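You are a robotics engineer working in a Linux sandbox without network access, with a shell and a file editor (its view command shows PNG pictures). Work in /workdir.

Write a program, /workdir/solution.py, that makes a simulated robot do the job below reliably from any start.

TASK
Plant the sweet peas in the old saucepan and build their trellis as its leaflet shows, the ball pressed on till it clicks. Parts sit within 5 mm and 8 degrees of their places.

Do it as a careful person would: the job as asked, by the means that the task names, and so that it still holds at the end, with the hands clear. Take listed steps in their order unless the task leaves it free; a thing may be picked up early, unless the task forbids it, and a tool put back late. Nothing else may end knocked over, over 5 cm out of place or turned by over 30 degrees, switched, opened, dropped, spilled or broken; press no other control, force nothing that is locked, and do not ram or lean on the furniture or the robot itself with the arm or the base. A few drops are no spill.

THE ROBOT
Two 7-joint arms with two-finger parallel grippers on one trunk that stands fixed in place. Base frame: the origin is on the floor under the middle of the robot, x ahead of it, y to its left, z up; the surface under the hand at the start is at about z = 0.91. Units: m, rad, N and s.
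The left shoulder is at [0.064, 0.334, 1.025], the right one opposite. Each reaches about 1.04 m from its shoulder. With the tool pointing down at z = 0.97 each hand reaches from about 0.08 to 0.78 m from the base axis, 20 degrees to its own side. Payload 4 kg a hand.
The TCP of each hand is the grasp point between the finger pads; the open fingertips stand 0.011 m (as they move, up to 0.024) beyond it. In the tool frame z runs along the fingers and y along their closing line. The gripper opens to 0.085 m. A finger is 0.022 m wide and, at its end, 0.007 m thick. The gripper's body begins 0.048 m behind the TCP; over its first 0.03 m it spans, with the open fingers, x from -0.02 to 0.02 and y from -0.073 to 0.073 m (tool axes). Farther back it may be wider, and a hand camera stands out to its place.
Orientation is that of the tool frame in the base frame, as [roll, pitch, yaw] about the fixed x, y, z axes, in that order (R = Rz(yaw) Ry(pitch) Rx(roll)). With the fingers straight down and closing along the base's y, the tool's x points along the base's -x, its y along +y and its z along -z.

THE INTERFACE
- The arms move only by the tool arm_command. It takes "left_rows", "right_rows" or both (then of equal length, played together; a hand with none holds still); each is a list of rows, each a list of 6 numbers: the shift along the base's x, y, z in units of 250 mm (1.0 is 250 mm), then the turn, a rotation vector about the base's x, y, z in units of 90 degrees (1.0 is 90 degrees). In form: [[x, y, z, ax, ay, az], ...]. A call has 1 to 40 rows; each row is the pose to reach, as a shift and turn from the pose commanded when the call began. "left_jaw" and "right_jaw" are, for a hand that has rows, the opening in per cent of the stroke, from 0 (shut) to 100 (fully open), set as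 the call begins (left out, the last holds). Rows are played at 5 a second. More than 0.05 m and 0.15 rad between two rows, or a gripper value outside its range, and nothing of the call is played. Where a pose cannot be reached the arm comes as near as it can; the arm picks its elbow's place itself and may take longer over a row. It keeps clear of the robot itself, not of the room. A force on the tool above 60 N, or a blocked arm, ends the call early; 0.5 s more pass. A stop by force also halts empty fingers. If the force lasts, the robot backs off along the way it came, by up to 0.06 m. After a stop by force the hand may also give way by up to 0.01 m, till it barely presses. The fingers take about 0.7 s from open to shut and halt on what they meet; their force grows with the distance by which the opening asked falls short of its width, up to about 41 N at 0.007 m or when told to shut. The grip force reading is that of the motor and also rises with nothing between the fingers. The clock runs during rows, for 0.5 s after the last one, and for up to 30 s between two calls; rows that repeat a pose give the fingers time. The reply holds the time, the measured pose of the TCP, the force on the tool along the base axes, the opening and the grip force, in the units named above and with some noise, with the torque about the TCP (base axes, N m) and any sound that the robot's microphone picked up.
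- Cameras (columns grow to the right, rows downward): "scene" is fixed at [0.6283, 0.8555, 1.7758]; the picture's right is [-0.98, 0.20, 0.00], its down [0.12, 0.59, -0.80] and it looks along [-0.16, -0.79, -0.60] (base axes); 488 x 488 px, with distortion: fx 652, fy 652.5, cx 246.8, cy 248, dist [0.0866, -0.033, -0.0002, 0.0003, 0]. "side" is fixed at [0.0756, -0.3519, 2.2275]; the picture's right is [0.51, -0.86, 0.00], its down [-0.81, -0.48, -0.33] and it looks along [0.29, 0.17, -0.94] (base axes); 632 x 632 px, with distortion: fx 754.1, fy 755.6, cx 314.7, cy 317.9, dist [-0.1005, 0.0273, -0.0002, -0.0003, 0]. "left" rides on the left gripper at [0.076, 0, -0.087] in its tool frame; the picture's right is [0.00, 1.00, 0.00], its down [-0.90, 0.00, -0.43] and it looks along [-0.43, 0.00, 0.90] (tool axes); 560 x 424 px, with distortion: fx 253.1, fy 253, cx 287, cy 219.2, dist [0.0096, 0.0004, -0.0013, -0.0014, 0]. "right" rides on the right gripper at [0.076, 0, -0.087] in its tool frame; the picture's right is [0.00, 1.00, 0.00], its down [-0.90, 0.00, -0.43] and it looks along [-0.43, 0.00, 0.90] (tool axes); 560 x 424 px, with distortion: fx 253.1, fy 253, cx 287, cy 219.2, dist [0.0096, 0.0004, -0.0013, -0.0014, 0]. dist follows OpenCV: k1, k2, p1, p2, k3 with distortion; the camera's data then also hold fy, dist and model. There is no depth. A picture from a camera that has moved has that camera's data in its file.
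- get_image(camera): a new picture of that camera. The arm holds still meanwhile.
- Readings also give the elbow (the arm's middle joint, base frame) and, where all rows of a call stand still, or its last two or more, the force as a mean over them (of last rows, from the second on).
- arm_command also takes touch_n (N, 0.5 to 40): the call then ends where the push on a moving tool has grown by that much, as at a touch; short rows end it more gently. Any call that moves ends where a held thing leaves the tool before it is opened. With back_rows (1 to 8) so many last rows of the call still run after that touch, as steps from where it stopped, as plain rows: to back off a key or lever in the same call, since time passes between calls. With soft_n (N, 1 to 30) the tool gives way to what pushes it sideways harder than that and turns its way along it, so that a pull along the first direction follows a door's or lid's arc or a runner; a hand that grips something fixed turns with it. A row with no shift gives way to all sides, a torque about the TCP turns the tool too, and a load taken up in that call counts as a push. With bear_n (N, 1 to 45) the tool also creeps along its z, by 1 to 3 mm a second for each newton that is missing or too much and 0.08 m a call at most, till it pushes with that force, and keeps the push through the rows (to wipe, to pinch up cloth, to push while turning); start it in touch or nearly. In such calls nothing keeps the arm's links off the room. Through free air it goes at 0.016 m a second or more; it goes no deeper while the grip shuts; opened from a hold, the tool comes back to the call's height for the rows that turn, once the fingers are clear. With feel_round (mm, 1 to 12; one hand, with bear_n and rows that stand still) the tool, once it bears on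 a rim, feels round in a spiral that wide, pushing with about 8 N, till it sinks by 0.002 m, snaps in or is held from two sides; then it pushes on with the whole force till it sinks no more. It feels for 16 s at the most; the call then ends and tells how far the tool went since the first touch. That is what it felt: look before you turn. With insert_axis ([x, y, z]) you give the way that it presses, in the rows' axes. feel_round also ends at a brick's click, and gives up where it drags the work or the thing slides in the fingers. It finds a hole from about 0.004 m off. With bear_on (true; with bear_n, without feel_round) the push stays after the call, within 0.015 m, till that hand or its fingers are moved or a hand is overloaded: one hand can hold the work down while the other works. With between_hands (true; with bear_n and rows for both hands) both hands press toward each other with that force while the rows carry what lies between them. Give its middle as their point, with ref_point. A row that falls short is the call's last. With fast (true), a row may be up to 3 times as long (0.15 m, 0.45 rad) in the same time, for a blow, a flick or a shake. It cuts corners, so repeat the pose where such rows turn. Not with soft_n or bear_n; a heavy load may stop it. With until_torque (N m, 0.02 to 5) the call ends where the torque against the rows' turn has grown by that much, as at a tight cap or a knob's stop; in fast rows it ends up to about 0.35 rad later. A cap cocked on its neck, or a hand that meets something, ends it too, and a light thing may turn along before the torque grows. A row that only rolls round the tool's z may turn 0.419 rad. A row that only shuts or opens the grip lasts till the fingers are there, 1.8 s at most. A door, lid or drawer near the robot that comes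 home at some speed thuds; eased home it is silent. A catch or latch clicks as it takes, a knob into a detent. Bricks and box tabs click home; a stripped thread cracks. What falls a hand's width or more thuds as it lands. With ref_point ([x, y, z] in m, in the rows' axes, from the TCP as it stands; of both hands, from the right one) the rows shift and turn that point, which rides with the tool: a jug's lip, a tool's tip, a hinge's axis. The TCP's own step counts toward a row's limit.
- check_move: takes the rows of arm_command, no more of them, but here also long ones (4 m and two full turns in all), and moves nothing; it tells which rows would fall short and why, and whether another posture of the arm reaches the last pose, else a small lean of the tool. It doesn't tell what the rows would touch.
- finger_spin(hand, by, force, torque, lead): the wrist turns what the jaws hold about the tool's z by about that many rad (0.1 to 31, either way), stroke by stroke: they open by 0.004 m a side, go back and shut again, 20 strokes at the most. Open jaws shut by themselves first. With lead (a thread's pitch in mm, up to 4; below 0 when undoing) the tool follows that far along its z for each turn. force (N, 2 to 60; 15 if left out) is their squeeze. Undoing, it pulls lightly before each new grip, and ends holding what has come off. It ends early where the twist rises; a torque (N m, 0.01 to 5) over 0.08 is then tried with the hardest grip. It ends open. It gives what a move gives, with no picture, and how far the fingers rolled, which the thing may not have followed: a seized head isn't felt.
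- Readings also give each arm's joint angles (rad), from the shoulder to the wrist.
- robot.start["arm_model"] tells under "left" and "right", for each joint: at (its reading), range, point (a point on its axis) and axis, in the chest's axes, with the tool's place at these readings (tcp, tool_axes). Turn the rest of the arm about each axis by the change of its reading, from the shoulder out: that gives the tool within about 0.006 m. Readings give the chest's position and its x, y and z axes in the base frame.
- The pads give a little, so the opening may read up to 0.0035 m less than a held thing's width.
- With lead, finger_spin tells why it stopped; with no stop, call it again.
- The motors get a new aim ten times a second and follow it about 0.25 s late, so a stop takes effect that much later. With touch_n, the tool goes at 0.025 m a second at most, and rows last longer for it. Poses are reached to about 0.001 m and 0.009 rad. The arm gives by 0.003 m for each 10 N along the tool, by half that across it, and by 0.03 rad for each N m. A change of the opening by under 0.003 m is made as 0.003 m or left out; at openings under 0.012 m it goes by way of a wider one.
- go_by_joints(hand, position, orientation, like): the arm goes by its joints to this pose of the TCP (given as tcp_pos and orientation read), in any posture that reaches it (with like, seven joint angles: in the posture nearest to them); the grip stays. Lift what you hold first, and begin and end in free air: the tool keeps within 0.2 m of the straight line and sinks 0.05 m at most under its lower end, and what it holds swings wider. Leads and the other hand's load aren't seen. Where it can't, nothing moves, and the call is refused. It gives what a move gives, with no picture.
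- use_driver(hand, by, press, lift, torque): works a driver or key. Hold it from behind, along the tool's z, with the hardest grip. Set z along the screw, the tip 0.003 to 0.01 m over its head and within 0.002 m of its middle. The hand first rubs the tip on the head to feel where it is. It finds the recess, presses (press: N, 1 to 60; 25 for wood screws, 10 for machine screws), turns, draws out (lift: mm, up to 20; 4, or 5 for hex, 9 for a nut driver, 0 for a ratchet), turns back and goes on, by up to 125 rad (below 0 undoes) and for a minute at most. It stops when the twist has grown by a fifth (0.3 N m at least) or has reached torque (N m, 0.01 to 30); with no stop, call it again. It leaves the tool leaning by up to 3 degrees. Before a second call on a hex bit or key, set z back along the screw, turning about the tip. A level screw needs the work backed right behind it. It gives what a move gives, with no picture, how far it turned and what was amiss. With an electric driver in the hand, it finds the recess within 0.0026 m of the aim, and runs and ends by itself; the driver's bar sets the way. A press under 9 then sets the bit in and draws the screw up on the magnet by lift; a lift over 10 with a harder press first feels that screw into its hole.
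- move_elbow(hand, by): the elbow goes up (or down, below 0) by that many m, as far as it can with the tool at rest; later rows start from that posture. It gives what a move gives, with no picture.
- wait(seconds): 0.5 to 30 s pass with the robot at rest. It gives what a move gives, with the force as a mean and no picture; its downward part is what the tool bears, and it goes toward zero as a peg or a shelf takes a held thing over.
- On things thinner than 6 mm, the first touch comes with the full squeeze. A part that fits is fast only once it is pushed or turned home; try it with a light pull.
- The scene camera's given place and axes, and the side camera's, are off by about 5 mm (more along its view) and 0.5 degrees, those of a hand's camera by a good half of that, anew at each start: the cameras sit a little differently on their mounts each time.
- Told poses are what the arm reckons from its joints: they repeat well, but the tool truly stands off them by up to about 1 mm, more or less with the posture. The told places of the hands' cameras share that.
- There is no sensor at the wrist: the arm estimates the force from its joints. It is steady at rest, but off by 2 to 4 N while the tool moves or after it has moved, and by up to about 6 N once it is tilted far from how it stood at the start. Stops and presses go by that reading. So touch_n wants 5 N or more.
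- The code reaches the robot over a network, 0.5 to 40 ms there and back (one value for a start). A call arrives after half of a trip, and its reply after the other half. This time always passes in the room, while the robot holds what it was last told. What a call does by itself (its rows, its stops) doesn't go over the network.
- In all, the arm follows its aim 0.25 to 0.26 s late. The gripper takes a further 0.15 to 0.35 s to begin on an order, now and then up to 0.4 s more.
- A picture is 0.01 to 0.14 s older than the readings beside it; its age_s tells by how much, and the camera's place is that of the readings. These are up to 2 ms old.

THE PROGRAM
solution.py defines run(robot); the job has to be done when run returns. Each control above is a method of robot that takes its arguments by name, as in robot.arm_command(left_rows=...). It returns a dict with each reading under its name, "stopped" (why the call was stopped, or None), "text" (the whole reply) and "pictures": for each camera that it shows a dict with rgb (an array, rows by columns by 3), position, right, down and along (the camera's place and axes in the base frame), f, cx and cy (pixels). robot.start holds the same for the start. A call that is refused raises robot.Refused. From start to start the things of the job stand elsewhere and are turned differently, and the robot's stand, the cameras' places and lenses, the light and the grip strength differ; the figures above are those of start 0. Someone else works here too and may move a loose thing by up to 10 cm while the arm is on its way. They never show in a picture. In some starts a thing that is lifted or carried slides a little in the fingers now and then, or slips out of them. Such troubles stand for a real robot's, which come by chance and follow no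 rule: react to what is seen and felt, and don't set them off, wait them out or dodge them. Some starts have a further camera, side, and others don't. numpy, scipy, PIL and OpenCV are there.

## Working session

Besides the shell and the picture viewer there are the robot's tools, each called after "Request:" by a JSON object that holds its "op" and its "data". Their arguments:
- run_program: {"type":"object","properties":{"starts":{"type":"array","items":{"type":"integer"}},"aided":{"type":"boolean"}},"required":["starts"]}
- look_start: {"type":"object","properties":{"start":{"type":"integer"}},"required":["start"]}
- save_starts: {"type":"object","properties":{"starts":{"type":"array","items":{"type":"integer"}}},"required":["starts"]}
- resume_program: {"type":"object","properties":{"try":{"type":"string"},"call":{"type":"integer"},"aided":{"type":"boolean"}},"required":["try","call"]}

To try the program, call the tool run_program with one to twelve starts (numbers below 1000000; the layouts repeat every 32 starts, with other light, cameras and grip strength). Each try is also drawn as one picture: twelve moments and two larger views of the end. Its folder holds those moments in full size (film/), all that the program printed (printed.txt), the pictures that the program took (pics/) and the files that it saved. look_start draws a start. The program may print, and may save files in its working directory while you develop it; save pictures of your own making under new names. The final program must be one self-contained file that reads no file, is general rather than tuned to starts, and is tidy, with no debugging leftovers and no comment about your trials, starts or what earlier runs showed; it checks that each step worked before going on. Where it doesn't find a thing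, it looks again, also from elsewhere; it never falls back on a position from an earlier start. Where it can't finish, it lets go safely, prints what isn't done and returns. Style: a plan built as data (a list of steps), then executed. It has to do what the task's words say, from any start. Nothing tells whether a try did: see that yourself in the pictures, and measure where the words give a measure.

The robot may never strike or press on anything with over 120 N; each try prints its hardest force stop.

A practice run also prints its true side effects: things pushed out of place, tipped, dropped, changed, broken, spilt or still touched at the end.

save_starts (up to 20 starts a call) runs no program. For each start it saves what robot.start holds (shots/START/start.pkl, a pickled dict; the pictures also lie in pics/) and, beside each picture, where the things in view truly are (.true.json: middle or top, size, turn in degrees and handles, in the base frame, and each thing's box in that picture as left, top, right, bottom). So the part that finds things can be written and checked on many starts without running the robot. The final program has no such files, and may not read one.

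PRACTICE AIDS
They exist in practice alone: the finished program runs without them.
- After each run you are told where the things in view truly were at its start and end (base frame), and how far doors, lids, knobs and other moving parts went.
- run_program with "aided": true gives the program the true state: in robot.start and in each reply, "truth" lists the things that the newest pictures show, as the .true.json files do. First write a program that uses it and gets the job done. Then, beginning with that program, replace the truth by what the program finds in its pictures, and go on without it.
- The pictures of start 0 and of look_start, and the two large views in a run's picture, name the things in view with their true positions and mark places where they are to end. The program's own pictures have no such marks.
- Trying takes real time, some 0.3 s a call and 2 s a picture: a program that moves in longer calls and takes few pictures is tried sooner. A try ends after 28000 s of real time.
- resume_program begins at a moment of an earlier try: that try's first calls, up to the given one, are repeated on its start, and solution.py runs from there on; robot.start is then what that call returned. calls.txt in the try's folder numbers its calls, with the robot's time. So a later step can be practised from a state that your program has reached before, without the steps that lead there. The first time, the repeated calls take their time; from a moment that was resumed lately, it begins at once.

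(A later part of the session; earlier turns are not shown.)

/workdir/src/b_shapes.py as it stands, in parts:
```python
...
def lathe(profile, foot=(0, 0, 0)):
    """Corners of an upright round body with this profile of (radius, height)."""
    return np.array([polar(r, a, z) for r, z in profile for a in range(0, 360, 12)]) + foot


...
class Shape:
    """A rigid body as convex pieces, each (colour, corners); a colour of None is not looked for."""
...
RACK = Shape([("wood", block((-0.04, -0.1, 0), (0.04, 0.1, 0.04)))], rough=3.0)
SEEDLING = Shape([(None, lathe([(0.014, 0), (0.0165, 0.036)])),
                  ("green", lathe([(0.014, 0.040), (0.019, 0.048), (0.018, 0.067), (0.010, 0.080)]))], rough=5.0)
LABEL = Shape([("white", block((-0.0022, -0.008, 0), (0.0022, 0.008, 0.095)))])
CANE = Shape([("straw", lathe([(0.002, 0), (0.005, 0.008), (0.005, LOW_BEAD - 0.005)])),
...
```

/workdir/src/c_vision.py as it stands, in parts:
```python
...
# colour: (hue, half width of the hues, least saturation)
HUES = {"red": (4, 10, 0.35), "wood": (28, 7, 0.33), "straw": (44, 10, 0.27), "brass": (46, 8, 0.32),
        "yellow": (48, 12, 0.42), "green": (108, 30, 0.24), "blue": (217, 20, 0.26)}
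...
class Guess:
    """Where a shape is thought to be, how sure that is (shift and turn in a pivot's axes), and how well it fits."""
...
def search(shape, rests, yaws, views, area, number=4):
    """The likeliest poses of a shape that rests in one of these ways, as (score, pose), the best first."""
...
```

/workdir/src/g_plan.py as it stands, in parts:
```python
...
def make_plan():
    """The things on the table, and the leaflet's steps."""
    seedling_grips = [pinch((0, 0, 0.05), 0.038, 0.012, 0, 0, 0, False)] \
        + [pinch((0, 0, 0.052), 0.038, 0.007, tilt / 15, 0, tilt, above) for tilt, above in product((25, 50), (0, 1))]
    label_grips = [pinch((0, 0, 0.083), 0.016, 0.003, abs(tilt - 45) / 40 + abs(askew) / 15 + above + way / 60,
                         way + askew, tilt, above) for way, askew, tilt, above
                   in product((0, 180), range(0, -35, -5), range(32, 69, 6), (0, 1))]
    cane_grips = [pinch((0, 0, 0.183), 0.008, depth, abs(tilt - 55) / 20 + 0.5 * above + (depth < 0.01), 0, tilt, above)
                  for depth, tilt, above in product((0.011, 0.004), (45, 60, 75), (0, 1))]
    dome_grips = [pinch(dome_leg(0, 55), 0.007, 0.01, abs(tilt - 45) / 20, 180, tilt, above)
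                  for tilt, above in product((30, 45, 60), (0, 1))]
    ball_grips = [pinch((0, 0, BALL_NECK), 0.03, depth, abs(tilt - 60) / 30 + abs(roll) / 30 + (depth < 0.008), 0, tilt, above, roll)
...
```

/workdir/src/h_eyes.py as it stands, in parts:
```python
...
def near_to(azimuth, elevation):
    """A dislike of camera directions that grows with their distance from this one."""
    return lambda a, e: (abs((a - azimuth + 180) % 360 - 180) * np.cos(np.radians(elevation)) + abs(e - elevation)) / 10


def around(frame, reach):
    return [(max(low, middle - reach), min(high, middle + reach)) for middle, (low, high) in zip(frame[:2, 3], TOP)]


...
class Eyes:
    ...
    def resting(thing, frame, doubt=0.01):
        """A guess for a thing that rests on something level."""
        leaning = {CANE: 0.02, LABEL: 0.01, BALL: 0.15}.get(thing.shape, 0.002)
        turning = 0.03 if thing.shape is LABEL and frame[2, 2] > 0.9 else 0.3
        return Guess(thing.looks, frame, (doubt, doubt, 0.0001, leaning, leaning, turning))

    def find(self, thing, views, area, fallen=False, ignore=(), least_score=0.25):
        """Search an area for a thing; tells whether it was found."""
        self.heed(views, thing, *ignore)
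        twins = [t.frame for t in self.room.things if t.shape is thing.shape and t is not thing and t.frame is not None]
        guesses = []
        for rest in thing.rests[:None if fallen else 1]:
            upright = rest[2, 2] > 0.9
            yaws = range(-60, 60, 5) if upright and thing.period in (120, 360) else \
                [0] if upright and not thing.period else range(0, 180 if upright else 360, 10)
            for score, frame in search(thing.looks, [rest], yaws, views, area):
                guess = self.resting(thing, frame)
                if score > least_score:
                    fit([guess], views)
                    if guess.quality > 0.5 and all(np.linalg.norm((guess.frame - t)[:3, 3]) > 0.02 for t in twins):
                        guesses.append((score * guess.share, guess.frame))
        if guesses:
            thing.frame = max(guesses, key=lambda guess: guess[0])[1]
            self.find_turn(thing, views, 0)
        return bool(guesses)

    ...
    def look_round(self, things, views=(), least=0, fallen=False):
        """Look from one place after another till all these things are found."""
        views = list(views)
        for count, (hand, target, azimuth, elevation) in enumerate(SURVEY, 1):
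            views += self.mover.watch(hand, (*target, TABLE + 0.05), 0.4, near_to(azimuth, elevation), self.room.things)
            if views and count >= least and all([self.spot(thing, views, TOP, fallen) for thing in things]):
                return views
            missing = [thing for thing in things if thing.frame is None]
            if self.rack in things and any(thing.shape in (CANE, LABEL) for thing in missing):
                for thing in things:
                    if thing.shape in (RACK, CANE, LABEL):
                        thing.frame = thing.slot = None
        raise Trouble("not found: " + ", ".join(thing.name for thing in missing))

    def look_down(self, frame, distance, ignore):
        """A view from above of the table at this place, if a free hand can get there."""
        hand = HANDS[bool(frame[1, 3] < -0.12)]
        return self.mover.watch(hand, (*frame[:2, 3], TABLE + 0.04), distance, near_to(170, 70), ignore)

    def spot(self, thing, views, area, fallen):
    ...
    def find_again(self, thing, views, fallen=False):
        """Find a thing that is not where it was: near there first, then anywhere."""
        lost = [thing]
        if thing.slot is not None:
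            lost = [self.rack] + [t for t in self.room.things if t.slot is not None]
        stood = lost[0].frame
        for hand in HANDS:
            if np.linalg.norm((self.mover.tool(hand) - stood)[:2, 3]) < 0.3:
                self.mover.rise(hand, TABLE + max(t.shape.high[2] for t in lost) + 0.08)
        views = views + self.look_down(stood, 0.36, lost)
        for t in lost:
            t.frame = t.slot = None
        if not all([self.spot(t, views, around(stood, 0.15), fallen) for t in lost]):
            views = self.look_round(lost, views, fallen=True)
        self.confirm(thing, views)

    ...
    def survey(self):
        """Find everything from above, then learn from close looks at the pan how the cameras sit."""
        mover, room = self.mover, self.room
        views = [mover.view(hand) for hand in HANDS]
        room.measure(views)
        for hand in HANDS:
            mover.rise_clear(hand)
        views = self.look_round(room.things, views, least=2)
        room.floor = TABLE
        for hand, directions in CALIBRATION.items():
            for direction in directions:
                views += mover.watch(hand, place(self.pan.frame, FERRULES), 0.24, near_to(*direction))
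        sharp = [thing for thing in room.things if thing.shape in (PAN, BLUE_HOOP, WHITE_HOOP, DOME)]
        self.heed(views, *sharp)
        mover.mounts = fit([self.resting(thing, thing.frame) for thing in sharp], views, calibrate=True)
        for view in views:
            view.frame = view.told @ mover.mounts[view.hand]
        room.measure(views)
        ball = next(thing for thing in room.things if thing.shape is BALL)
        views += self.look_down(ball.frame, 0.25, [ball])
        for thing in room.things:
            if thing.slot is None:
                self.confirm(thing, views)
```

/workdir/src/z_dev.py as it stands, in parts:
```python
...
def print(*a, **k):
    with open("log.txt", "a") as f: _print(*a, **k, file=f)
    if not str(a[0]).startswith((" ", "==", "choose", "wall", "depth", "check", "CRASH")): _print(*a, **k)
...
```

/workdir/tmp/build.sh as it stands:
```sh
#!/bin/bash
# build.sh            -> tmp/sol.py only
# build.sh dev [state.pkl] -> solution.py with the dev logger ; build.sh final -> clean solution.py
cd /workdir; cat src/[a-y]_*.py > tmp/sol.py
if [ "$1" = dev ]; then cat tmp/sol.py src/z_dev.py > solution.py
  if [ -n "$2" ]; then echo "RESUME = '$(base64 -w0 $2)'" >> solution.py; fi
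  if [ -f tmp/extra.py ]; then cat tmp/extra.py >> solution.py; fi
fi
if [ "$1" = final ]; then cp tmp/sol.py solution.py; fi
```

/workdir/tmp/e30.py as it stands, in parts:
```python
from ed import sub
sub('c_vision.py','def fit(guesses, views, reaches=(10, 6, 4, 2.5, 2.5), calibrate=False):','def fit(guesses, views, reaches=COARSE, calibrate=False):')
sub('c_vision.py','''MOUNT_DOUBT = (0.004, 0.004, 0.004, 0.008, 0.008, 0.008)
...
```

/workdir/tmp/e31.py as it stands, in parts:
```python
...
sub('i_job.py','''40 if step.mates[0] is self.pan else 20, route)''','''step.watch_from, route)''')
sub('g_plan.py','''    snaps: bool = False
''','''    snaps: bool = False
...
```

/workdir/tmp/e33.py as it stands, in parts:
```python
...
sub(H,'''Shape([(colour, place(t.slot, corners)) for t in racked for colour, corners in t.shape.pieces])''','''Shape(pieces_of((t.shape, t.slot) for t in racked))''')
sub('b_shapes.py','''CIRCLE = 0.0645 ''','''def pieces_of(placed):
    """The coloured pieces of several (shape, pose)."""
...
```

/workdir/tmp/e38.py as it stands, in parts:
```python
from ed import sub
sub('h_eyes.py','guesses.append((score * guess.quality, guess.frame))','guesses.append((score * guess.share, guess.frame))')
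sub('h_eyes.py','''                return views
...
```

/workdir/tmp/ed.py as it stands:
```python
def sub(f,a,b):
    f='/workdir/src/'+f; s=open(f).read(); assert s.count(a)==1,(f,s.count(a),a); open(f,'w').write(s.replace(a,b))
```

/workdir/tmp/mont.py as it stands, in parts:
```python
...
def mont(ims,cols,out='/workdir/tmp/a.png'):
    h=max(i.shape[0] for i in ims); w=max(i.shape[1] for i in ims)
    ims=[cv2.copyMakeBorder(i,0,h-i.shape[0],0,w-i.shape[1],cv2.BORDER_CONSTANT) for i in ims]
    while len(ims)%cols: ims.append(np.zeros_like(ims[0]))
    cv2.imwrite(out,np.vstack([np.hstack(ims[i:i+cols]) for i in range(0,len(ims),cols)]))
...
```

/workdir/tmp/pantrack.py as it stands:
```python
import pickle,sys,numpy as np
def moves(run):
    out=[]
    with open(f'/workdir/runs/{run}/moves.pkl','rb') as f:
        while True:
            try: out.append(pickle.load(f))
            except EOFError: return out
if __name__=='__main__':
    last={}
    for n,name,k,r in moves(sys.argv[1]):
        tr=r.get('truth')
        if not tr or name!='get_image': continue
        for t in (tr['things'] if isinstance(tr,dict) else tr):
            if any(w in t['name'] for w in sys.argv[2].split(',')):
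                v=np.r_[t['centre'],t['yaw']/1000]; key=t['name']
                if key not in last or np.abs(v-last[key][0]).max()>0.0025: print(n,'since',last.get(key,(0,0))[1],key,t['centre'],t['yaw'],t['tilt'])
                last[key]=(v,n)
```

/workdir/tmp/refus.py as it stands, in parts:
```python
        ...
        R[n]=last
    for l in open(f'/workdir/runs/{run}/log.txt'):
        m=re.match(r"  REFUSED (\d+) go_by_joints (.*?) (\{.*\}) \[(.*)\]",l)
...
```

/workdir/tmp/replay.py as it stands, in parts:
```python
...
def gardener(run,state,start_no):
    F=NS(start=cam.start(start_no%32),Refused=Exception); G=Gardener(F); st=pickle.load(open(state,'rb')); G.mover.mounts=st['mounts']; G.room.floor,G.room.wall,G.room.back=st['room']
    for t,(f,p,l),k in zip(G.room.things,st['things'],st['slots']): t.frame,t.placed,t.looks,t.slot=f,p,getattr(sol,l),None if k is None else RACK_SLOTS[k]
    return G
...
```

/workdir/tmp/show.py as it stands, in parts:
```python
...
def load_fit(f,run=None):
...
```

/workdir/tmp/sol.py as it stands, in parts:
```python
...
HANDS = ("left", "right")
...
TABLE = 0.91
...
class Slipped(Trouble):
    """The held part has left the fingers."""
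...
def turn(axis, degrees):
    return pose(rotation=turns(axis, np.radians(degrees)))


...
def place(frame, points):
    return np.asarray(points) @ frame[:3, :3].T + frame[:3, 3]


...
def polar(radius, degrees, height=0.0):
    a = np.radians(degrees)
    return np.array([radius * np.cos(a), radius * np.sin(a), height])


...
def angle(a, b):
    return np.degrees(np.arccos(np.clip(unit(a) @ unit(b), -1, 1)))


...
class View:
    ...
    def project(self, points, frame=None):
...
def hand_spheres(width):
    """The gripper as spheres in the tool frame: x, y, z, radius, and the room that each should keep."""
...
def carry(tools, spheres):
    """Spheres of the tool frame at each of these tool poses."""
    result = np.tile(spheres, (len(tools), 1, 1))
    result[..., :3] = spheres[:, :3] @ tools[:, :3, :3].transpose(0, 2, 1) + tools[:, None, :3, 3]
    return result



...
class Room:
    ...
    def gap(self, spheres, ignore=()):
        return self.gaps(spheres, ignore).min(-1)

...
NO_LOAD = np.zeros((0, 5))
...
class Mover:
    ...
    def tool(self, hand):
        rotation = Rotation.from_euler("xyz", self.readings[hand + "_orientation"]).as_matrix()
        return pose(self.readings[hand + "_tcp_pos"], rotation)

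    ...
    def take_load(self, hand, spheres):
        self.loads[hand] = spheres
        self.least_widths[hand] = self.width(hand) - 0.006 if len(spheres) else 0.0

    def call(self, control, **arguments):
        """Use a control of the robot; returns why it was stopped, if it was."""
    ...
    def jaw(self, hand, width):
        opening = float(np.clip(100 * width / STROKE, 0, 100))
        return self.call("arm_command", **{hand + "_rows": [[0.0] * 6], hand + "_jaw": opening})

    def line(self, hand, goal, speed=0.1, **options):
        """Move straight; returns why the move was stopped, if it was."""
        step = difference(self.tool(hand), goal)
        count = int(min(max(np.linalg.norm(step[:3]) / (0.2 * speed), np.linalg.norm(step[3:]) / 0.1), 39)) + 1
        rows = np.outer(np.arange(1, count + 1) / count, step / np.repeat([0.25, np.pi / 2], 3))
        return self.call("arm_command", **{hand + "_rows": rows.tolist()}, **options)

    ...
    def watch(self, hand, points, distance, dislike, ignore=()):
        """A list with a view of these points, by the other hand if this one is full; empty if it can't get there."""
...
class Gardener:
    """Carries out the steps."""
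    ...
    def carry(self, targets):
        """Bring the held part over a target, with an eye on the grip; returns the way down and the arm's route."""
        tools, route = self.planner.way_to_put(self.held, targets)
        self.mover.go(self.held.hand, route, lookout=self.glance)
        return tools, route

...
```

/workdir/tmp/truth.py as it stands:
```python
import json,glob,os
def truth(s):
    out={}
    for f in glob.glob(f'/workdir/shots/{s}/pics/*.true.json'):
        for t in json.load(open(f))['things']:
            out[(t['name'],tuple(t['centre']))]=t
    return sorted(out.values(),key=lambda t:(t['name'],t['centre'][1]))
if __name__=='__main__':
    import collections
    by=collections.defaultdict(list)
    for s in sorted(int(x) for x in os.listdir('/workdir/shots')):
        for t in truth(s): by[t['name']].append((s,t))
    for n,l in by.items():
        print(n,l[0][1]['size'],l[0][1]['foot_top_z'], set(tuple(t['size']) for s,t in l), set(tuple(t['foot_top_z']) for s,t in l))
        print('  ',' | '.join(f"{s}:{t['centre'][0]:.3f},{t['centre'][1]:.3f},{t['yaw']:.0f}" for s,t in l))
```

```bash
cd /workdir; for r in 030_start71 030_start74 030_start69 024_start46; do echo $r; awk '/^choose cane/{p=1} /^choose blue/{p=0} p' runs/$r/log.txt | grep -A1 "touch=6.*TOUCH" | grep -v "mates\|^--" | cut -c1-120 | head -14; done
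```

```text
030_start71
  #187 t274 r arm touch=6 p[ 0.5054 -0.147   1.1156] F[-0.1  1.   0.4] w0.0077 g31 stopped in row 14 (right hand): TOUCH
  #188 t275 r arm touch=6 p[ 0.5056 -0.1468  1.1156] F[0.1 1.3 0.7] w0.0077 g32 stopped in row 1 (right hand): TOUCH 
  #220 t309 r arm touch=6 p[ 0.4132 -0.0967  1.1748] F[0.6 2.7 0. ] w0.0077 g32 stopped in row 7 (right hand): TOUCH 
  #221 t310 r arm touch=6 p[ 0.4133 -0.0965  1.1748] F[1.1 1.  0.8] w0.0077 g32 stopped in row 4 (right hand): TOUCH 
  #229 t316 r arm touch=6 p[ 0.4121 -0.098   1.1747] F[0.1 0.7 0.1] w0.0077 g32 stopped in row 7 (right hand): TOUCH 
  #230 t317 r arm touch=6 p[ 0.4123 -0.0975  1.1747] F[-0.5  0.3  0.4] w0.0077 g31 stopped in row 4 (right hand): TOUCH 
  #238 t322 r arm touch=6 p[ 0.4134 -0.0973  1.1747] F[-0.4 -0.2  0.3] w0.0077 g32 stopped in row 7 (right hand): TOUCH 
  #239 t323 r arm touch=6 p[ 0.4134 -0.0974  1.1747] F[-0.3 -0.3  0.3] w0.0077 g32 stopped in row 4 (right hand): TOUCH 
  #248 t332 r arm touch=6 p[ 0.4118 -0.0973  1.1148] F[1.6 0.8 0.1] w0.0077 g32 stopped in row 14 (right hand): TOUCH 
  #249 t334 r arm touch=6 p[ 0.4115 -0.0972  1.1148] F[ 0.7  0.9 -0.4] w0.0077 g32 stopped in row 1 (right hand): TOUCH 
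  #280 t373 r arm touch=6 p[ 0.4118 -0.2048  1.1156] F[0.6 0.8 1.7] w0.0077 g32 stopped in row 14 (right hand): TOUCH 
  #281 t374 r arm touch=6 p[ 0.4117 -0.2047  1.1156] F[-0.2  0.7  1.2] w0.0077 g32 stopped in row 1 (right hand): TOUCH 
030_start74
  #187 t262 r arm touch=6 p[ 0.5566 -0.1979  1.1757] F[ 0.9 -0.5  2.6] w0.0077 g44 stopped in row 9 (right hand): TOUCH 
  #188 t264 r arm touch=6 p[ 0.5564 -0.198   1.1757] F[ 1.1 -0.5  2. ] w0.0077 g43 stopped in row 5 (right hand): TOUCH 
  #196 t269 r arm touch=6 p[ 0.5553 -0.1981  1.1756] F[0.5 0.8 2.8] w0.0077 g44 stopped in row 9 (right hand): TOUCH 
  #197 t271 r arm touch=6 p[ 0.5557 -0.1981  1.1756] F[1.1 1.  2.4] w0.0077 g44 stopped in row 5 (right hand): TOUCH 
  #205 t276 r arm touch=6 p[ 0.5572 -0.1972  1.1744] F[0.2 0.2 1.2] w0.0077 g44 stopped in row 9 (right hand): TOUCH 
  #206 t278 r arm touch=6 p[ 0.5573 -0.1974  1.1682] F[-0.5  1.6  1.1] w0.0077 g44  
030_start69
  #198 t292 r arm touch=6 p[ 0.5037 -0.0877  1.1144] F[-0.7  2.4  0.2] w0.0081 g30 stopped in row 14 (right hand): TOUCH
  #199 t293 r arm touch=6 p[ 0.5036 -0.0877  1.1144] F[-0.6  2.4 -0.1] w0.0081 g30 stopped in row 1 (right hand): TOUCH 
  #229 t327 r arm touch=6 p[ 0.4098 -0.0409  1.1746] F[-1.8  1.4 -0.7] w0.0076 g30 stopped in row 6 (right hand): TOUCH 
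  #230 t329 r arm touch=6 p[ 0.4105 -0.0415  1.1746] F[-1.2  0.7  0.3] w0.0076 g30 stopped in row 5 (right hand): TOUCH 
  #239 t337 r arm touch=6 p[ 0.4103 -0.0426  1.1275] F[ 1.2  0.7 -3.6] w0.0076 g30 stopped in row 12 (right hand): TOUCH
  #240 t338 r arm touch=6 p[ 0.4105 -0.0424  1.1257] F[ 0.5  0.4 -2.2] w0.0076 g29 stopped in row 3 (right hand): TOUCH 
  #241 t340 r arm touch=6 p[ 0.4102 -0.0438  1.1221] F[ 1.  -0.1 -2. ] w0.0076 g30 stopped in row 4 (right hand): TOUCH 
  #242 t341 r arm touch=6 p[ 0.4104 -0.0431  1.1197] F[ 0.7  0.4 -2.4] w0.0076 g30 stopped in row 4 (right hand): TOUCH 
  #243 t342 r arm touch=6 p[ 0.4109 -0.0432  1.1154] F[ 1.9 -0.6 -1.5] w0.0076 g30 stopped in row 3 (right hand): TOUCH 
  #244 t344 r arm touch=6 p[ 0.4106 -0.0428  1.1155] F[ 0.6 -1.   1.1] w0.0076 g30 stopped in row 2 (right hand): TOUCH 
  #270 t378 r arm touch=6 p[ 0.4068 -0.1463  1.1137] F[-1.1  0.1 -0.3] w0.0076 g30 stopped in row 14 (right hand): TOUCH
  #271 t379 r arm touch=6 p[ 0.4068 -0.1461  1.1137] F[-0.5  0.  -0.2] w0.0076 g30 stopped in row 1 (right hand): TOUCH 
024_start46
  #225 t310 r arm touch=6 p[ 0.4106 -0.0366  1.1178] F[ 0.8 -1.4  1.9] w0.0081 g26 stopped in row 14 (right hand): TOUCH
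  #226 t311 r arm touch=6 p[ 0.4109 -0.0382  1.1178] F[ 1.1 -1.1  1.8] w0.0081 g27 stopped in row 1 (right hand): TOUCH 
  #252 t343 r arm touch=6 p[ 0.4078 -0.1456  1.1155] F[ 0.8 -1.2  0.8] w0.0081 g26 stopped in row 14 (right hand): TOUCH
  #253 t344 r arm touch=6 p[ 0.408  -0.1457  1.1155] F[ 0.7 -1.3  1. ] w0.0081 g26 stopped in row 1 (right hand): TOUCH 
```

```bash
cd /workdir; cat tmp/extra_drops.py; cat tmp/show.py; for r in 101 105; do echo == $r; grep -v "mates\|go_ " runs/033_start$r/log.txt | sed -n 15,200p | grep -n "choose\|slipped\|seedling [0-9]: err\|met some\|did not" | cut -c1-170 | head -16; done
```

```text
DROPPED = set()
_take = Gardener.take
def take(s, step):
    _line = s.mover.line
    def line(hand, goal, speed=0.1, **o):
        if s.held and s.held.part.name not in DROPPED and speed == 0.04:
            DROPPED.add(s.held.part.name); h = s.mover.random.uniform(0.7, 1.0)
            _line(hand, between(s.mover.tool(hand), goal, h), speed); print(f"  FORCED DROP {s.held.part.name} {h:.2f}")
            s.mover.take_load(hand, NO_LOAD); s.mover.jaw(hand, s.held.width + 0.012); s.mover.call("wait", seconds=1.0)
            raise Slipped("forced")
        return _line(hand, goal, speed, **o)
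    s.mover.line = line
    try: _take(s, step)
    finally: del s.mover.line
Gardener.take = take
"""show.py RUN TAGGLOB... : overlays of saved fits"""
import glob,pickle,sys
from dev import *
import sol
from types import SimpleNamespace as NS
def pic_file(run,n,h):
    l=[f for f in sorted(glob.glob(f'{run}/pics/*.png')) if '/000_' not in f]
    if '005_' in run: n=[1,2,6,8,10,12,14,17,20,22,25,28,32].index(n)+1
    assert h in l[n-1],(n,h,l[n-1])
    return [l[n-1]]
def load_fit(f,run=None):
    d=pickle.load(open(f,'rb')); run=run or f.rsplit('/',1)[0]; V=[]
    if not glob.glob(run+'/pics'): run=run.rsplit('/',1)[0]
    for n,h,frame,free in d['views']:
        v=View(cam.load(pic_file(run,n,h)[0]),h,np.eye(4),np.array([[0,0,-5,0.01,0]])); v.frame=frame; v.free=np.unpackbits(free).reshape(v.free.shape).astype(np.float32); v.number=n; V.append(v)
    d['views']=V; d['shapes']=[getattr(sol,b[0]) for b in d['before']]
    d['known']=[NS(name=n,shape=getattr(sol,s),frame=fr) for n,s,fr in d['things'] if fr is not None and not any(np.allclose(fr,b[1]) for b in d['before'])]
    for v in V: v.heed(d['known'])
    return d
def fitpic(v,items,size=620):
    im=draw(v,items,3,True); k=size/max(im.shape[:2]); im=cv2.resize(im,None,fx=k,fy=k,interpolation=cv2.INTER_AREA if k<1 else cv2.INTER_CUBIC)
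    if v.frame[2,1]<0: im=cv2.rotate(im,cv2.ROTATE_180)
    cv2.putText(im,f'{v.number}{v.hand[0]}',(5,18),0,0.6,(0,255,255),2); return im
if __name__=='__main__':
    run=glob.glob(f'/workdir/runs/{sys.argv[1]}*')[0]; ims=[]
    for t in sys.argv[2:]:
        for f in sorted(glob.glob(f'{run}/**/fit_{t}*.pkl',recursive=True)):
            d=load_fit(f); ims+=[fitpic(v,list(zip(d['shapes'],d['after'])),460) for v in d['views']]
    mont.mont(ims,4 if len(ims)>3 else len(ims))
== 101
2:choose seedling 3 right aside False leeway 0 w 0.038 tilt 0 az 0 above 0 at [ 0.4337 -0.2235  0.91  ]
9:The seedling 3 has slipped out of the fingers.
13:   False seedling 3: err[0.3 -0.2 0.0] true z[0.91, 0.992] tilt 0 yaw -117.0 (mine -89.9)
15:choose seedling 3 right aside False leeway 0 w 0.038 tilt 0 az 0 above 0 at [ 0.4373 -0.2223  0.91  ]
29:  grip #86 moved 0.8 mytilt 0 seedling 3: err[0.4 -0.8 0.4] true z[1.045, 1.127] tilt 0 yaw -88.0 (mine -60.2)
36:  grip #89 moved 1.0 mytilt 1 seedling 3: err[0.5 -0.9 0.1] true z[0.995, 1.078] tilt 0 yaw -87.0 (mine -59.8)
40:  grip #94 moved 0.4 mytilt 0 seedling 3: err[1.4 -1.7 -0.8] true z[0.953, 1.035] tilt 0 yaw -87.0 (mine -59.8)
45:   True seedling 3: err[0.7 0.2 1.5] true z[0.95, 1.032] tilt 0 yaw -87.0 (mine -59.9)
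47:choose seedling 2 right aside False leeway 0 w 0.038 tilt 0 az 0 above 0 at [ 0.3173 -0.0188  0.91  ]
54:The seedling 2 has slipped out of the fingers.
58:   False seedling 2: err[22.9 -23.6 7.1] true z[0.901, 0.957] tilt 84 yaw -4.0 (mine 76.0)
60:choose seedling 2 right aside False leeway 0 w 0.038 tilt 50 az 0 above 1 at [ 0.3962 -0.1007  0.9252]
63:choose seedling 1 right aside False leeway 0 w 0.038 tilt 0 az 0 above 0 at [ 0.2797 -0.1653  0.91  ]
70:The seedling 1 has slipped out of the fingers.
74:   False seedling 1: err[-0.2 -0.4 0.0] true z[0.91, 0.992] tilt 0 yaw -169.0 (mine -90.6)
76:choose seedling 1 right aside False leeway 0 w 0.038 tilt 0 az 0 above 0 at [ 0.2708 -0.1634  0.91  ]
== 105
2:choose seedling 3 right aside False leeway 0 w 0.038 tilt 0 az 0 above 0 at [ 0.3582 -0.115   0.91  ]
9:The seedling 3 has slipped out of the fingers.
13:   False seedling 3: err[-0.4 -1.1 0.0] true z[0.91, 0.992] tilt 0 yaw 89.0 (mine -88.2)
15:choose seedling 3 right aside False leeway 0 w 0.038 tilt 0 az 0 above 0 at [ 0.3646 -0.1102  0.91  ]
29:  grip #91 moved 1.3 mytilt 0 seedling 3: err[0.8 0.2 -1.3] true z[1.045, 1.127] tilt 0 yaw 86.0 (mine -93.0)
36:  grip #94 moved 0.7 mytilt 1 seedling 3: err[1.2 -0.7 -1.2] true z[0.996, 1.079] tilt 0 yaw 86.0 (mine -93.0)
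40:  grip #99 moved 0.2 mytilt 0 seedling 3: err[1.2 -0.1 -1.6] true z[0.954, 1.036] tilt 0 yaw 86.0 (mine -93.0)
45:   True seedling 3: err[0.4 -0.2 1.4] true z[0.95, 1.032] tilt 0 yaw 88.0 (mine -92.9)
47:choose seedling 2 right aside False leeway 0 w 0.038 tilt 0 az 0 above 0 at [ 0.3723 -0.2008  0.91  ]
54:The seedling 2 has slipped out of the fingers.
58:   False seedling 2: err[30.9 -15.8 -1.9] true z[0.91, 0.992] tilt 0 yaw 19.0 (mine 60.6)
60:choose seedling 2 right aside False leeway 0 w 0.038 tilt 50 az 0 above 1 at [ 0.4368 -0.235   0.9252]
65:choose seedling 2 right aside False leeway 0 w 0.038 tilt 0 az 0 above 0 at [ 0.3724 -0.2007  0.91  ]
79:  grip #148 moved 1.6 mytilt 1 seedling 2: err[0.9 0.2 -1.1] true z[1.046, 1.129] tilt 1 yaw 19.0 (mine -92.9)
86:  grip #151 moved 1.0 mytilt 1 seedling 2: err[0.5 -0.3 -1.8] true z[0.996, 1.079] tilt 1 yaw 19.0 (mine -92.9)
90:  grip #156 moved 0.7 mytilt 0 seedling 2: err[1.3 -0.6 -1.2] true z[0.953, 1.037] tilt 2 yaw 19.0 (mine -92.9)
```

```bash
cd /workdir; grep -n "seedling 2" runs/033_start101/log.txt | head -8 | cut -c1-150; sed -n 68,76p runs/033_start101/log.txt | cut -c1-170; grep -n "False seedling.*tilt [5-9]" runs/033*/log.txt | cut -c1-140 | awk -F: '!s[$1]++'; ls runs/033_start101 | grep -i "confirm" | head -12; cat tmp/dev.py | head -40; cat tmp/mont.py
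```

```text
14:   seedling 2: err[0.3 0.3 0.0] true z[0.91, 0.992] tilt 0 yaw -56.0 (mine -81.7)
65:choose seedling 2 right aside False leeway 0 w 0.038 tilt 0 az 0 above 0 at [ 0.3173 -0.0188  0.91  ]
70:  FORCED DROP seedling 2 0.81
72:The seedling 2 has slipped out of the fingers.
76:   False seedling 2: err[22.9 -23.6 7.1] true z[0.901, 0.957] tilt 84 yaw -4.0 (mine 76.0)
77:== seedling 2 done at call 120 t 185 cpu 35
78:choose seedling 2 right aside False leeway 0 w 0.038 tilt 50 az 0 above 1 at [ 0.3962 -0.1007  0.9252]
129:choose seedling 2 right aside True leeway 0 w 0.038 tilt 50 az 0 above 0 at [ 0.3962 -0.1007  0.9252]
  #105 t165 r arm touch=8 p[ 0.3174 -0.0185  0.9702] F[-0.3  0.6  1.2] w0.0524 g0  
  #106 t167 r arm jaw=35 p[ 0.3173 -0.0186  0.9715] F[-0.7  0.3  3.8] w0.0375 g38  
  FORCED DROP seedling 2 0.81
  #108 t169 r arm jaw=58 p[ 0.3177 -0.0183  1.011 ] F[-1.1  1.1  0. ] w0.0501 g0  
The seedling 2 has slipped out of the fingers.
  #111 t173 r arm jaw=52 p[ 0.3177 -0.0184  1.012 ] F[-1.2  0.6  0.1] w0.0448 g0  
  #112 t174 r arm touch=8 p[ 0.3177 -0.0184  1.012 ] F[-1.2  0.7  0.1] w0.0448 g0  
  fit 120_confirm_22: SEEDLING [-0.1 -0.7 0.0|0.0 0.0 -0.6] 20/32,41/43
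   False seedling 2: err[22.9 -23.6 7.1] true z[0.901, 0.957] tilt 84 yaw -4.0 (mine 76.0)
runs/033_start101/log.txt:76:   False seedling 2: err[22.9 -23.6 7.1] true z[0.901, 0.957] tilt 84 yaw -4.0 (mine 76.0)
fit_054_confirm_1.pkl
fit_067_confirm_2.pkl
fit_071_confirm_3.pkl
fit_103_confirm_21.pkl
fit_120_confirm_22.pkl
fit_127_confirm_23.pkl
fit_132_confirm_24.pkl
fit_146_confirm_25.pkl
fit_150_confirm_26.pkl
fit_186_confirm_44.pkl
fit_193_confirm_45.pkl
fit_200_confirm_46.pkl
import time,sys
from sol import *
import cam, mont
from truth import truth
np.set_printoptions(precision=4,suppress=True,linewidth=170)
def tool_of(d,h): return pose(d[h+'_tcp_pos'],Rotation.from_euler('xyz',d[h+'_orientation']).as_matrix())
def start_views(s):
    d=cam.start(s); sp=np.vstack([Arm(d,h).spheres(np.array([d[h+'_joint angles']]),hand_spheres(d[h+'_width']))[0] for h in HANDS])
    return [View(d['pictures'][h],h,np.eye(4),sp) for h in HANDS]
_d=cam.start(0); MOUNT=inverse(tool_of(_d,'left'))@camera_pose(_d['pictures']['left'])
def file_view(f,width=0.085,corr=np.eye(4)):
    p=cam.load(f); h='left' if 'left' in f else 'right'
    return View(p,h,corr,carry((camera_pose(p)@inverse(MOUNT))[None],hand_spheres(width))[0])
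def draw(view,items,sc=2,crop=False):
    im=mont.g(np.clip(view.image,0,255))[:,:,::-1].copy(); im[view.free<0.5]//=2
    im=cv2.resize(im,None,fx=sc,fy=sc,interpolation=cv2.INTER_CUBIC); allp=[]
    for shape,frame in items:
        pts,nr,col=outline(shape,frame,view,view.frame)
        if not len(pts): continue
        uv=view.project(place(frame,pts))[0]; f,c=edges(view,uv,nr,col,2.5*shape.rough//0.5*0.5); allp.append(uv)
        for p,ff,cc in zip(uv,f,c):
            cv2.circle(im,tuple(np.round(((p+0.5)*sc-0.5)*16).astype(int)),12,(0,255,0) if cc>0.5 and abs(ff)<1.2*shape.rough else (0,0,255),-1,cv2.LINE_AA,4)
    if crop and allp:
        a=np.vstack(allp); lo=np.maximum((a.min(0)-20)*sc,0).astype(int); hi=((a.max(0)+20)*sc).astype(int); im=im[lo[1]:hi[1],lo[0]:hi[0]]
    return cv2.rotate(im,cv2.ROTATE_180)
def true_frames(T):
    out={}
    for t in T:
        n=t['name']; c=np.array(t['centre']); R=turn(Z,t['yaw']+90); b=np.r_[c[:2],t['foot_top_z'][0]]
        off={'old red saucepan':(0,-0.0655,0),'green trellis dome':(-0.016,0,0),'blue trellis hoop':(-0.004,0,0),'white trellis hoop':(-0.003,0,0)}.get(n,(0,0,0))
        out.setdefault(n,[]).append(shifted(R@pose(off),b))
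    return out
import cv2,glob,numpy as np,sys
def g(im,gm=0.6): return (255*(im/255.)**gm).astype(np.uint8)
def mont(ims,cols,out='/workdir/tmp/a.png'):
    h=max(i.shape[0] for i in ims); w=max(i.shape[1] for i in ims)
    ims=[cv2.copyMakeBorder(i,0,h-i.shape[0],0,w-i.shape[1],cv2.BORDER_CONSTANT) for i in ims]
    while len(ims)%cols: ims.append(np.zeros_like(ims[0]))
    cv2.imwrite(out,np.vstack([np.hstack(ims[i:i+cols]) for i in range(0,len(ims),cols)]))
if __name__=='__main__':
    run=sys.argv[1]; cols=int(sys.argv[2]); sc=float(sys.argv[3])
    ims=[]
    for n in sys.argv[4:]:
        for f in sorted(glob.glob(f'/workdir/runs/{run}*/pics/{n}*.png')):
            im=g(cv2.imread(f))
            if 'left' in f or 'right' in f: im=cv2.rotate(im,cv2.ROTATE_180)
            im=cv2.resize(im,None,fx=sc,fy=sc,interpolation=cv2.INTER_CUBIC if sc>1 else cv2.INTER_AREA)
            cv2.putText(im,f.split('/')[-1][:-4],(5,18),0,0.6,(0,255,255),2)
            ims.append(im)
    mont(ims,cols)
```

```bash
cd /workdir; grep -n "False seedling\|met some\|keeps" runs/033_start105/log.txt | cut -c1-140 | head -8;  cd tmp; python - <<'E'
from show import *
ims=[]
for f in ['/workdir/runs/033_start101/fit_120_confirm_22.pkl']+sorted(glob.glob('/workdir/runs/033_start105/fit_1[6-9]*confirm*.pkl'))[:3]:
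    d=load_fit(f); print(f[-30:],[b[0] for b in d['before']],len(d['views']))
    for v in d['views'][-2:]:
        uv=v.project(place(d['after'][0],[0.04*Z]))[0][0].astype(int)
        im=mont.g(np.clip(v.image,0,255),0.5)[:,:,::-1].copy(); im=cv2.copyMakeBorder(im,80,80,80,80,0)
        im=im[uv[1]:uv[1]+160,uv[0]:uv[0]+160]
        if im.size: ims.append(cv2.resize(im,(400,400),interpolation=cv2.INTER_CUBIC))
mont.mont(ims[:6],3)
E
```

```text
27:   False seedling 3: err[-0.4 -1.1 0.0] true z[0.91, 0.992] tilt 0 yaw 89.0 (mine -88.2)
75:   False seedling 2: err[30.9 -15.8 -1.9] true z[0.91, 0.992] tilt 0 yaw 19.0 (mine 60.6)
129:   False seedling 1: err[29.8 -12.1 -1.9] true z[0.91, 0.992] tilt 0 yaw -110.0 (mine 58.7)
151:Giving up: step 'plant seedling 3' keeps failing.
tart101/fit_120_confirm_22.pkl ['SEEDLING'] 2
tart105/fit_166_confirm_43.pkl ['SEEDLING'] 1
tart105/fit_182_confirm_44.pkl ['SEEDLING'] 2
tart105/fit_194_confirm_45.pkl ['SEEDLING'] 1
```

View /workdir/tmp/a.png

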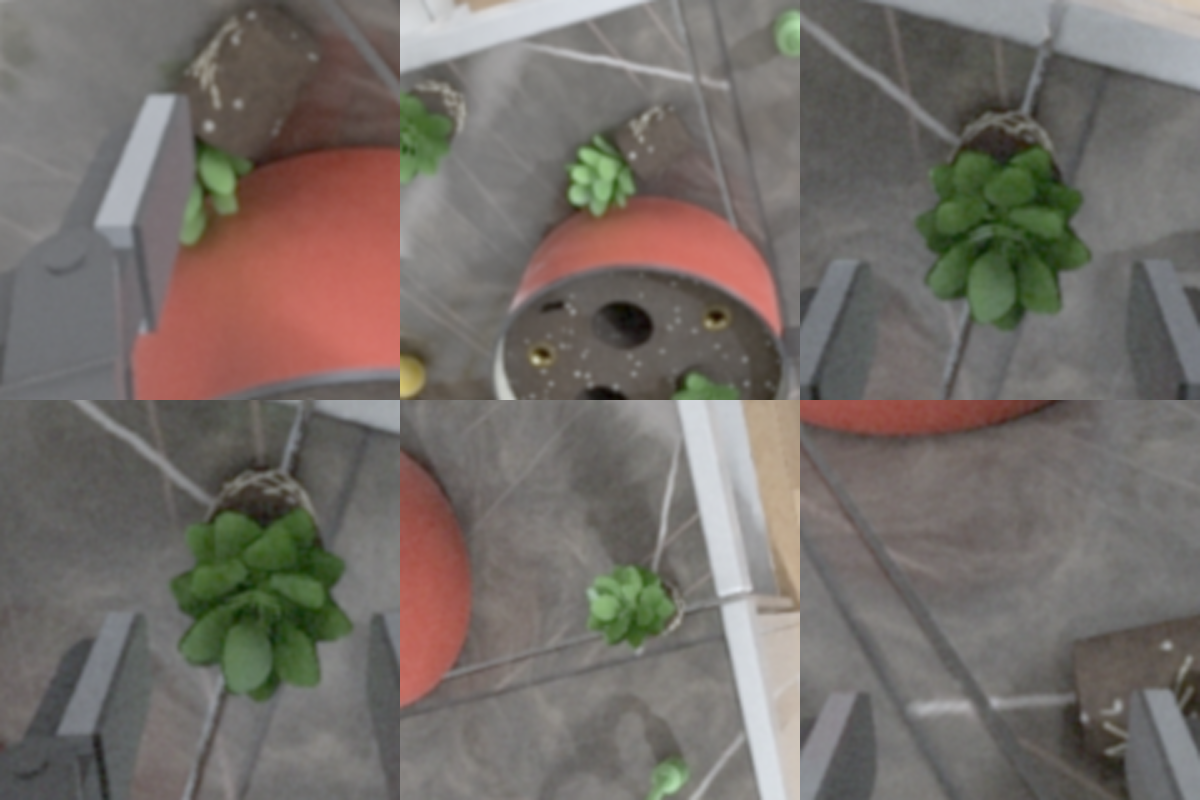

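```bash
cd /workdir/tmp; python - <<'E'
from show import *
ims=[]
fs=['/workdir/runs/033_start101/fit_120_confirm_22.pkl','/workdir/runs/033_start105/fit_194_confirm_45.pkl']+sorted(glob.glob('/workdir/runs/033_start105/fit_2*confirm*.pkl'))[:1]
for f in fs:
    d=load_fit(f); print(f[-30:],[b[0] for b in d['before']],len(d['views']))
    for v in d['views'][-1:]:
        I=v.image+4; s=I.sum(2)
        a=(I[...,0]-I[...,2])/s; b=(I[...,0]-I[...,1])/s
        ims+=[mont.g(np.clip(v.image,0,255),0.5)[:,:,::-1].copy(),cv2.cvtColor(np.uint8(np.clip(a/0.16+0.2,0,1)*255),cv2.COLOR_GRAY2BGR),cv2.cvtColor(np.uint8(np.clip(b/0.12+0.2,0,1)*255),cv2.COLOR_GRAY2BGR)]
mont.mont([cv2.resize(i,None,fx=0.8,fy=0.8,interpolation=cv2.INTER_AREA) for i in ims],3)
E
```

```text
tart101/fit_120_confirm_22.pkl ['SEEDLING'] 2
tart105/fit_194_confirm_45.pkl ['SEEDLING'] 1
tart105/fit_200_confirm_46.pkl ['SEEDLING'] 3
```

View /workdir/tmp/a.png

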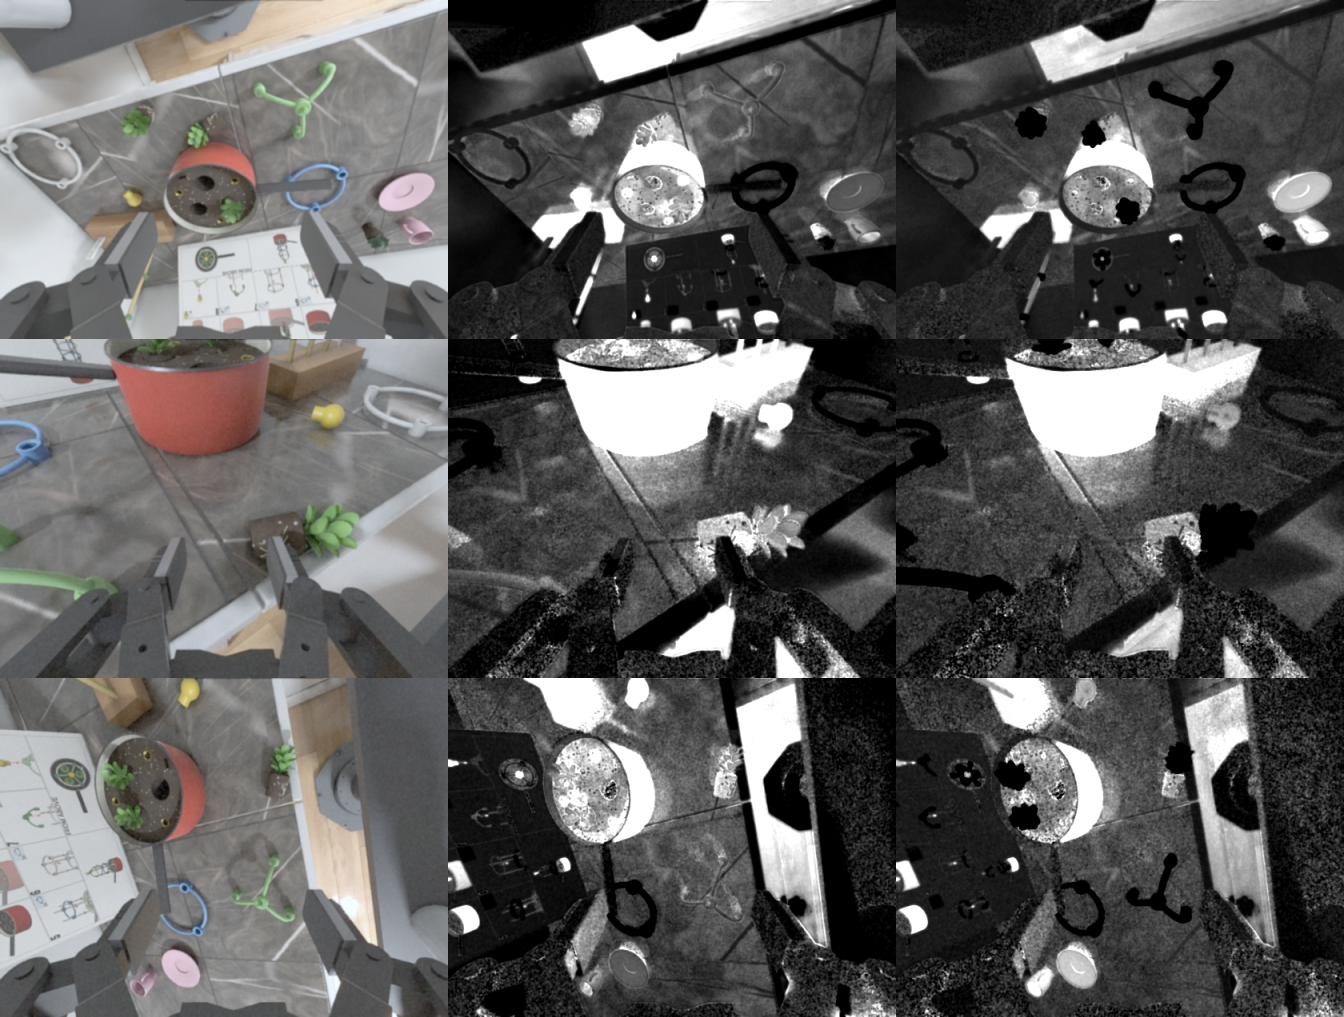

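```bash
cd /workdir/tmp; cat > t22.py <<'E'
from show import *
fs=['/workdir/runs/033_start101/fit_120_confirm_22.pkl','/workdir/runs/033_start105/fit_194_confirm_45.pkl','/workdir/runs/033_start105/fit_200_confirm_46.pkl']
boxes=[(260,148,278,160),(315,225,365,245),(338,122,358,142)]
for f,b in zip(fs,boxes):
    v=load_fit(f)['views'][-1]; h=v.hsv[b[1]:b[3],b[0]:b[2]].reshape(-1,3)
    t=v.hsv[b[1]+40:b[3]+40,b[0]-80:b[2]-80].reshape(-1,3)
    print(np.percentile(h,[10,50,90],axis=0).T.round(2).tolist(), 'table',np.percentile(t,[10,50,90],axis=0).T.round(2).tolist())
E
python t22.py; cat /workdir/tmp/replay.py | head -30
```

```text
[[24.06, 26.87, 37.34], [0.19, 0.27, 0.29], [0.17, 0.18, 0.27]] table [[19.12, 30.16, 35.54], [0.04, 0.06, 0.07], [0.26, 0.28, 0.3]]
[[19.91, 26.79, 34.98], [0.22, 0.27, 0.33], [0.11, 0.14, 0.16]] table [[23.01, 46.6, 221.87], [0.02, 0.05, 0.08], [0.15, 0.2, 0.24]]
[[21.18, 27.88, 40.03], [0.16, 0.27, 0.33], [0.12, 0.16, 0.29]] table [[9.34, 16.26, 332.89], [0.08, 0.19, 0.23], [0.18, 0.22, 0.28]]
"""rebuild a Gardener and views of a logged run"""
from show import *
from pantrack import moves
def gardener(run,state,start_no):
    F=NS(start=cam.start(start_no%32),Refused=Exception); G=Gardener(F); st=pickle.load(open(state,'rb')); G.mover.mounts=st['mounts']; G.room.floor,G.room.wall,G.room.back=st['room']
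    for t,(f,p,l),k in zip(G.room.things,st['things'],st['slots']): t.frame,t.placed,t.looks,t.slot=f,p,getattr(sol,l),None if k is None else RACK_SLOTS[k]
    return G
def views_at(G,run,calls):
    out=[]; k=0
    for n,name,a,r in moves(run):
        if name!='get_image': G.mover.readings=r; continue
        k+=1
        if n in calls:
            h=a['camera']; v=View(cam.load(pic_file('/workdir/runs/'+run,k,h)[0]),h,G.mover.mounts[h],np.vstack([G.mover.body(x) for x in HANDS])); v.number=n; out.append(v)
    return out
```

```bash
cd /workdir/tmp; cat > e39.py <<'E'
from ed import sub
sub('b_shapes.py','''SEEDLING = Shape([(None, lathe([(0.014, 0), (0.0165, 0.036)])),
                  ("green", lathe([(0.014, 0.040), (0.019, 0.048), (0.018, 0.067), (0.010, 0.080)]))], rough=5.0)
''','''PLUG = lathe([(0.014, 0), (0.0165, 0.036)])
LEAVES = lathe([(0.014, 0.040), (0.019, 0.048), (0.018, 0.067), (0.010, 0.080)])
SEEDLING = Shape([(None, PLUG), ("green", LEAVES)], rough=5.0)
TOPPLED_SEEDLING = Shape([("brown", PLUG), ("green", LEAVES)], rough=4.0)
''')
sub('c_vision.py','"red": (4, 10, 0.35)','"brown": (28, 13, 0.15)')
sub('h_eyes.py','''        return Guess(thing.looks, frame, (doubt, doubt, 0.0001, leaning, leaning, turning))''',
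'''        looks = TOPPLED_SEEDLING if thing.shape is SEEDLING and frame[2, 2] < 0.9 else thing.looks
        return Guess(looks, frame, (doubt, doubt, 0.0001, leaning, leaning, turning))''')
sub('h_eyes.py','search(thing.looks, [rest], yaws, views, area)','search(self.resting(thing, rest).shape, [rest], yaws, views, area)')
sub('h_eyes.py','''    def look_down(self, frame, distance, ignore):
        """A view from above of the table at this place, if a free hand can get there."""
        hand = HANDS[bool(frame[1, 3] < -0.12)]
        return self.mover.watch(hand, (*frame[:2, 3], TABLE + 0.04), distance, near_to(170, 70), ignore)
''','''    def look_at(self, frame, distance, ignore, elevation=70):
        """A view of the table at this place, if a free hand can get there."""
        hand = HANDS[bool(frame[1, 3] < -0.12)]
        direction = near_to(170, elevation) if elevation > 60 else near_to(90, elevation)
        return self.mover.watch(hand, (*frame[:2, 3], TABLE + 0.04), distance, direction, ignore)
''')
sub('h_eyes.py','''        views = views + self.look_down(stood, 0.36, lost)
''','''        views = views + self.look_at(stood, 0.36, lost)
        if fallen:
            views += self.look_at(stood, 0.3, lost, 40)
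''')
sub('h_eyes.py','self.look_down(ball.frame','self.look_at(ball.frame')
sub('g_plan.py','product((25, 50), (0, 1))]','product((25, 50, 70), (0, 1))]')
E
python e39.py; bash build.sh; cat > t23.py <<'E'
from replay import *
import re
for run,no,calls,name,st in (('033_start101',101,(113,120),'seedling 2','state_54.pkl'),('033_start105',105,None,'seedling 2',None)):
    M=moves(run); L=open(f'/workdir/runs/{run}/log.txt').read().splitlines()
    states=sorted(glob.glob(f'/workdir/runs/{run}/state_*.pkl'),key=lambda f:int(f.split('_')[-1][:-4]))
    for f in sorted(glob.glob(f'/workdir/runs/{run}/fit_*confirm*.pkl')):
        d=load_fit(f)
        if d['before'][0][0]!='SEEDLING' or len(d['views'])<2: continue
        n=int(f.split('fit_')[1][:3]); G=gardener(run,states[0],no)
        for t,(nm,s,fr) in zip(G.room.things,d['things']): t.frame=fr
        th=min((t for t in G.room.things if t.shape is SEEDLING and t.frame is not None),key=lambda t:np.linalg.norm(t.frame-d['before'][0][1]))
        stood=th.frame; th.frame=None; ok=G.eyes.find(th,d['views'],around(stood,0.15),True)
        tr=[r['truth'] for k,nm,a,r in M if k<=n and nm=='get_image'][-1]; tr=tr['things'] if isinstance(tr,dict) else tr
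        if not ok: print(run,n,'not found'); continue
        mid=place(th.frame,0.041*Z); x=min((t for t in tr if 'seedling' in t['name']),key=lambda t:np.linalg.norm(mid-t['centre']))
        print(run,n,len(d['views']),'tilt',round(angle(th.frame[:3,2],Z)),'true',x['tilt'],'err',(1000*(mid-x['centre'])).round(1))
E
python t23.py
```

```text
033_start101 67 2 tilt 0 true 0 err [ 0.3 -0.2  0. ]
033_start101 120 2 tilt 88 true 84 err [ 0.6 -1.2 -2.3]
033_start101 146 2 tilt 0 true 0 err [ 0.  -0.3  0. ]
033_start105 69 2 tilt 0 true 0 err [-0.4 -1.2  0. ]
033_start105 122 2 tilt 0 true 0 err [ 1.3 -0.2  0. ]
033_start105 131 3 tilt 0 true 0 err [0.1 0.2 0. ]
033_start105 182 2 tilt 0 true 0 err [ 0.4 -0.2  0. ]
033_start105 200 3 tilt 88 true 84 err [ 0.8 -2.5 -2.3]
```

```bash
cd /workdir/tmp; cat > extra.py <<'E'

DROPPED = set()
_take = Gardener.take
def take(s, step):
    _take(s, step)
    if s.held.part.name not in DROPPED and len(DROPPED) < 2:
        DROPPED.add(s.held.part.name); hand = s.held.hand; T = s.mover.tool(hand); r = np.random.default_rng(int(abs(T[0, 3]) * 1e6))
        for _ in range(30):
            goal = T @ turn(polar(1, r.uniform(0, 360)), 35)
            if s.room.gap(carry(goal[None], hand_spheres(0.06))) > 0.005: break
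        s.mover.line(hand, goal); print(f"  FORCED DROP {s.held.part.name}")
        s.mover.take_load(hand, NO_LOAD); s.mover.jaw(hand, s.held.width + 0.012); s.mover.call("wait", seconds=2.0)
        raise Slipped("forced")
Gardener.take = take
_mp = make_plan
def make_plan():
    a, b = _mp(); return a, b[:3]
E
bash build.sh dev
```

```text
(no output)
```

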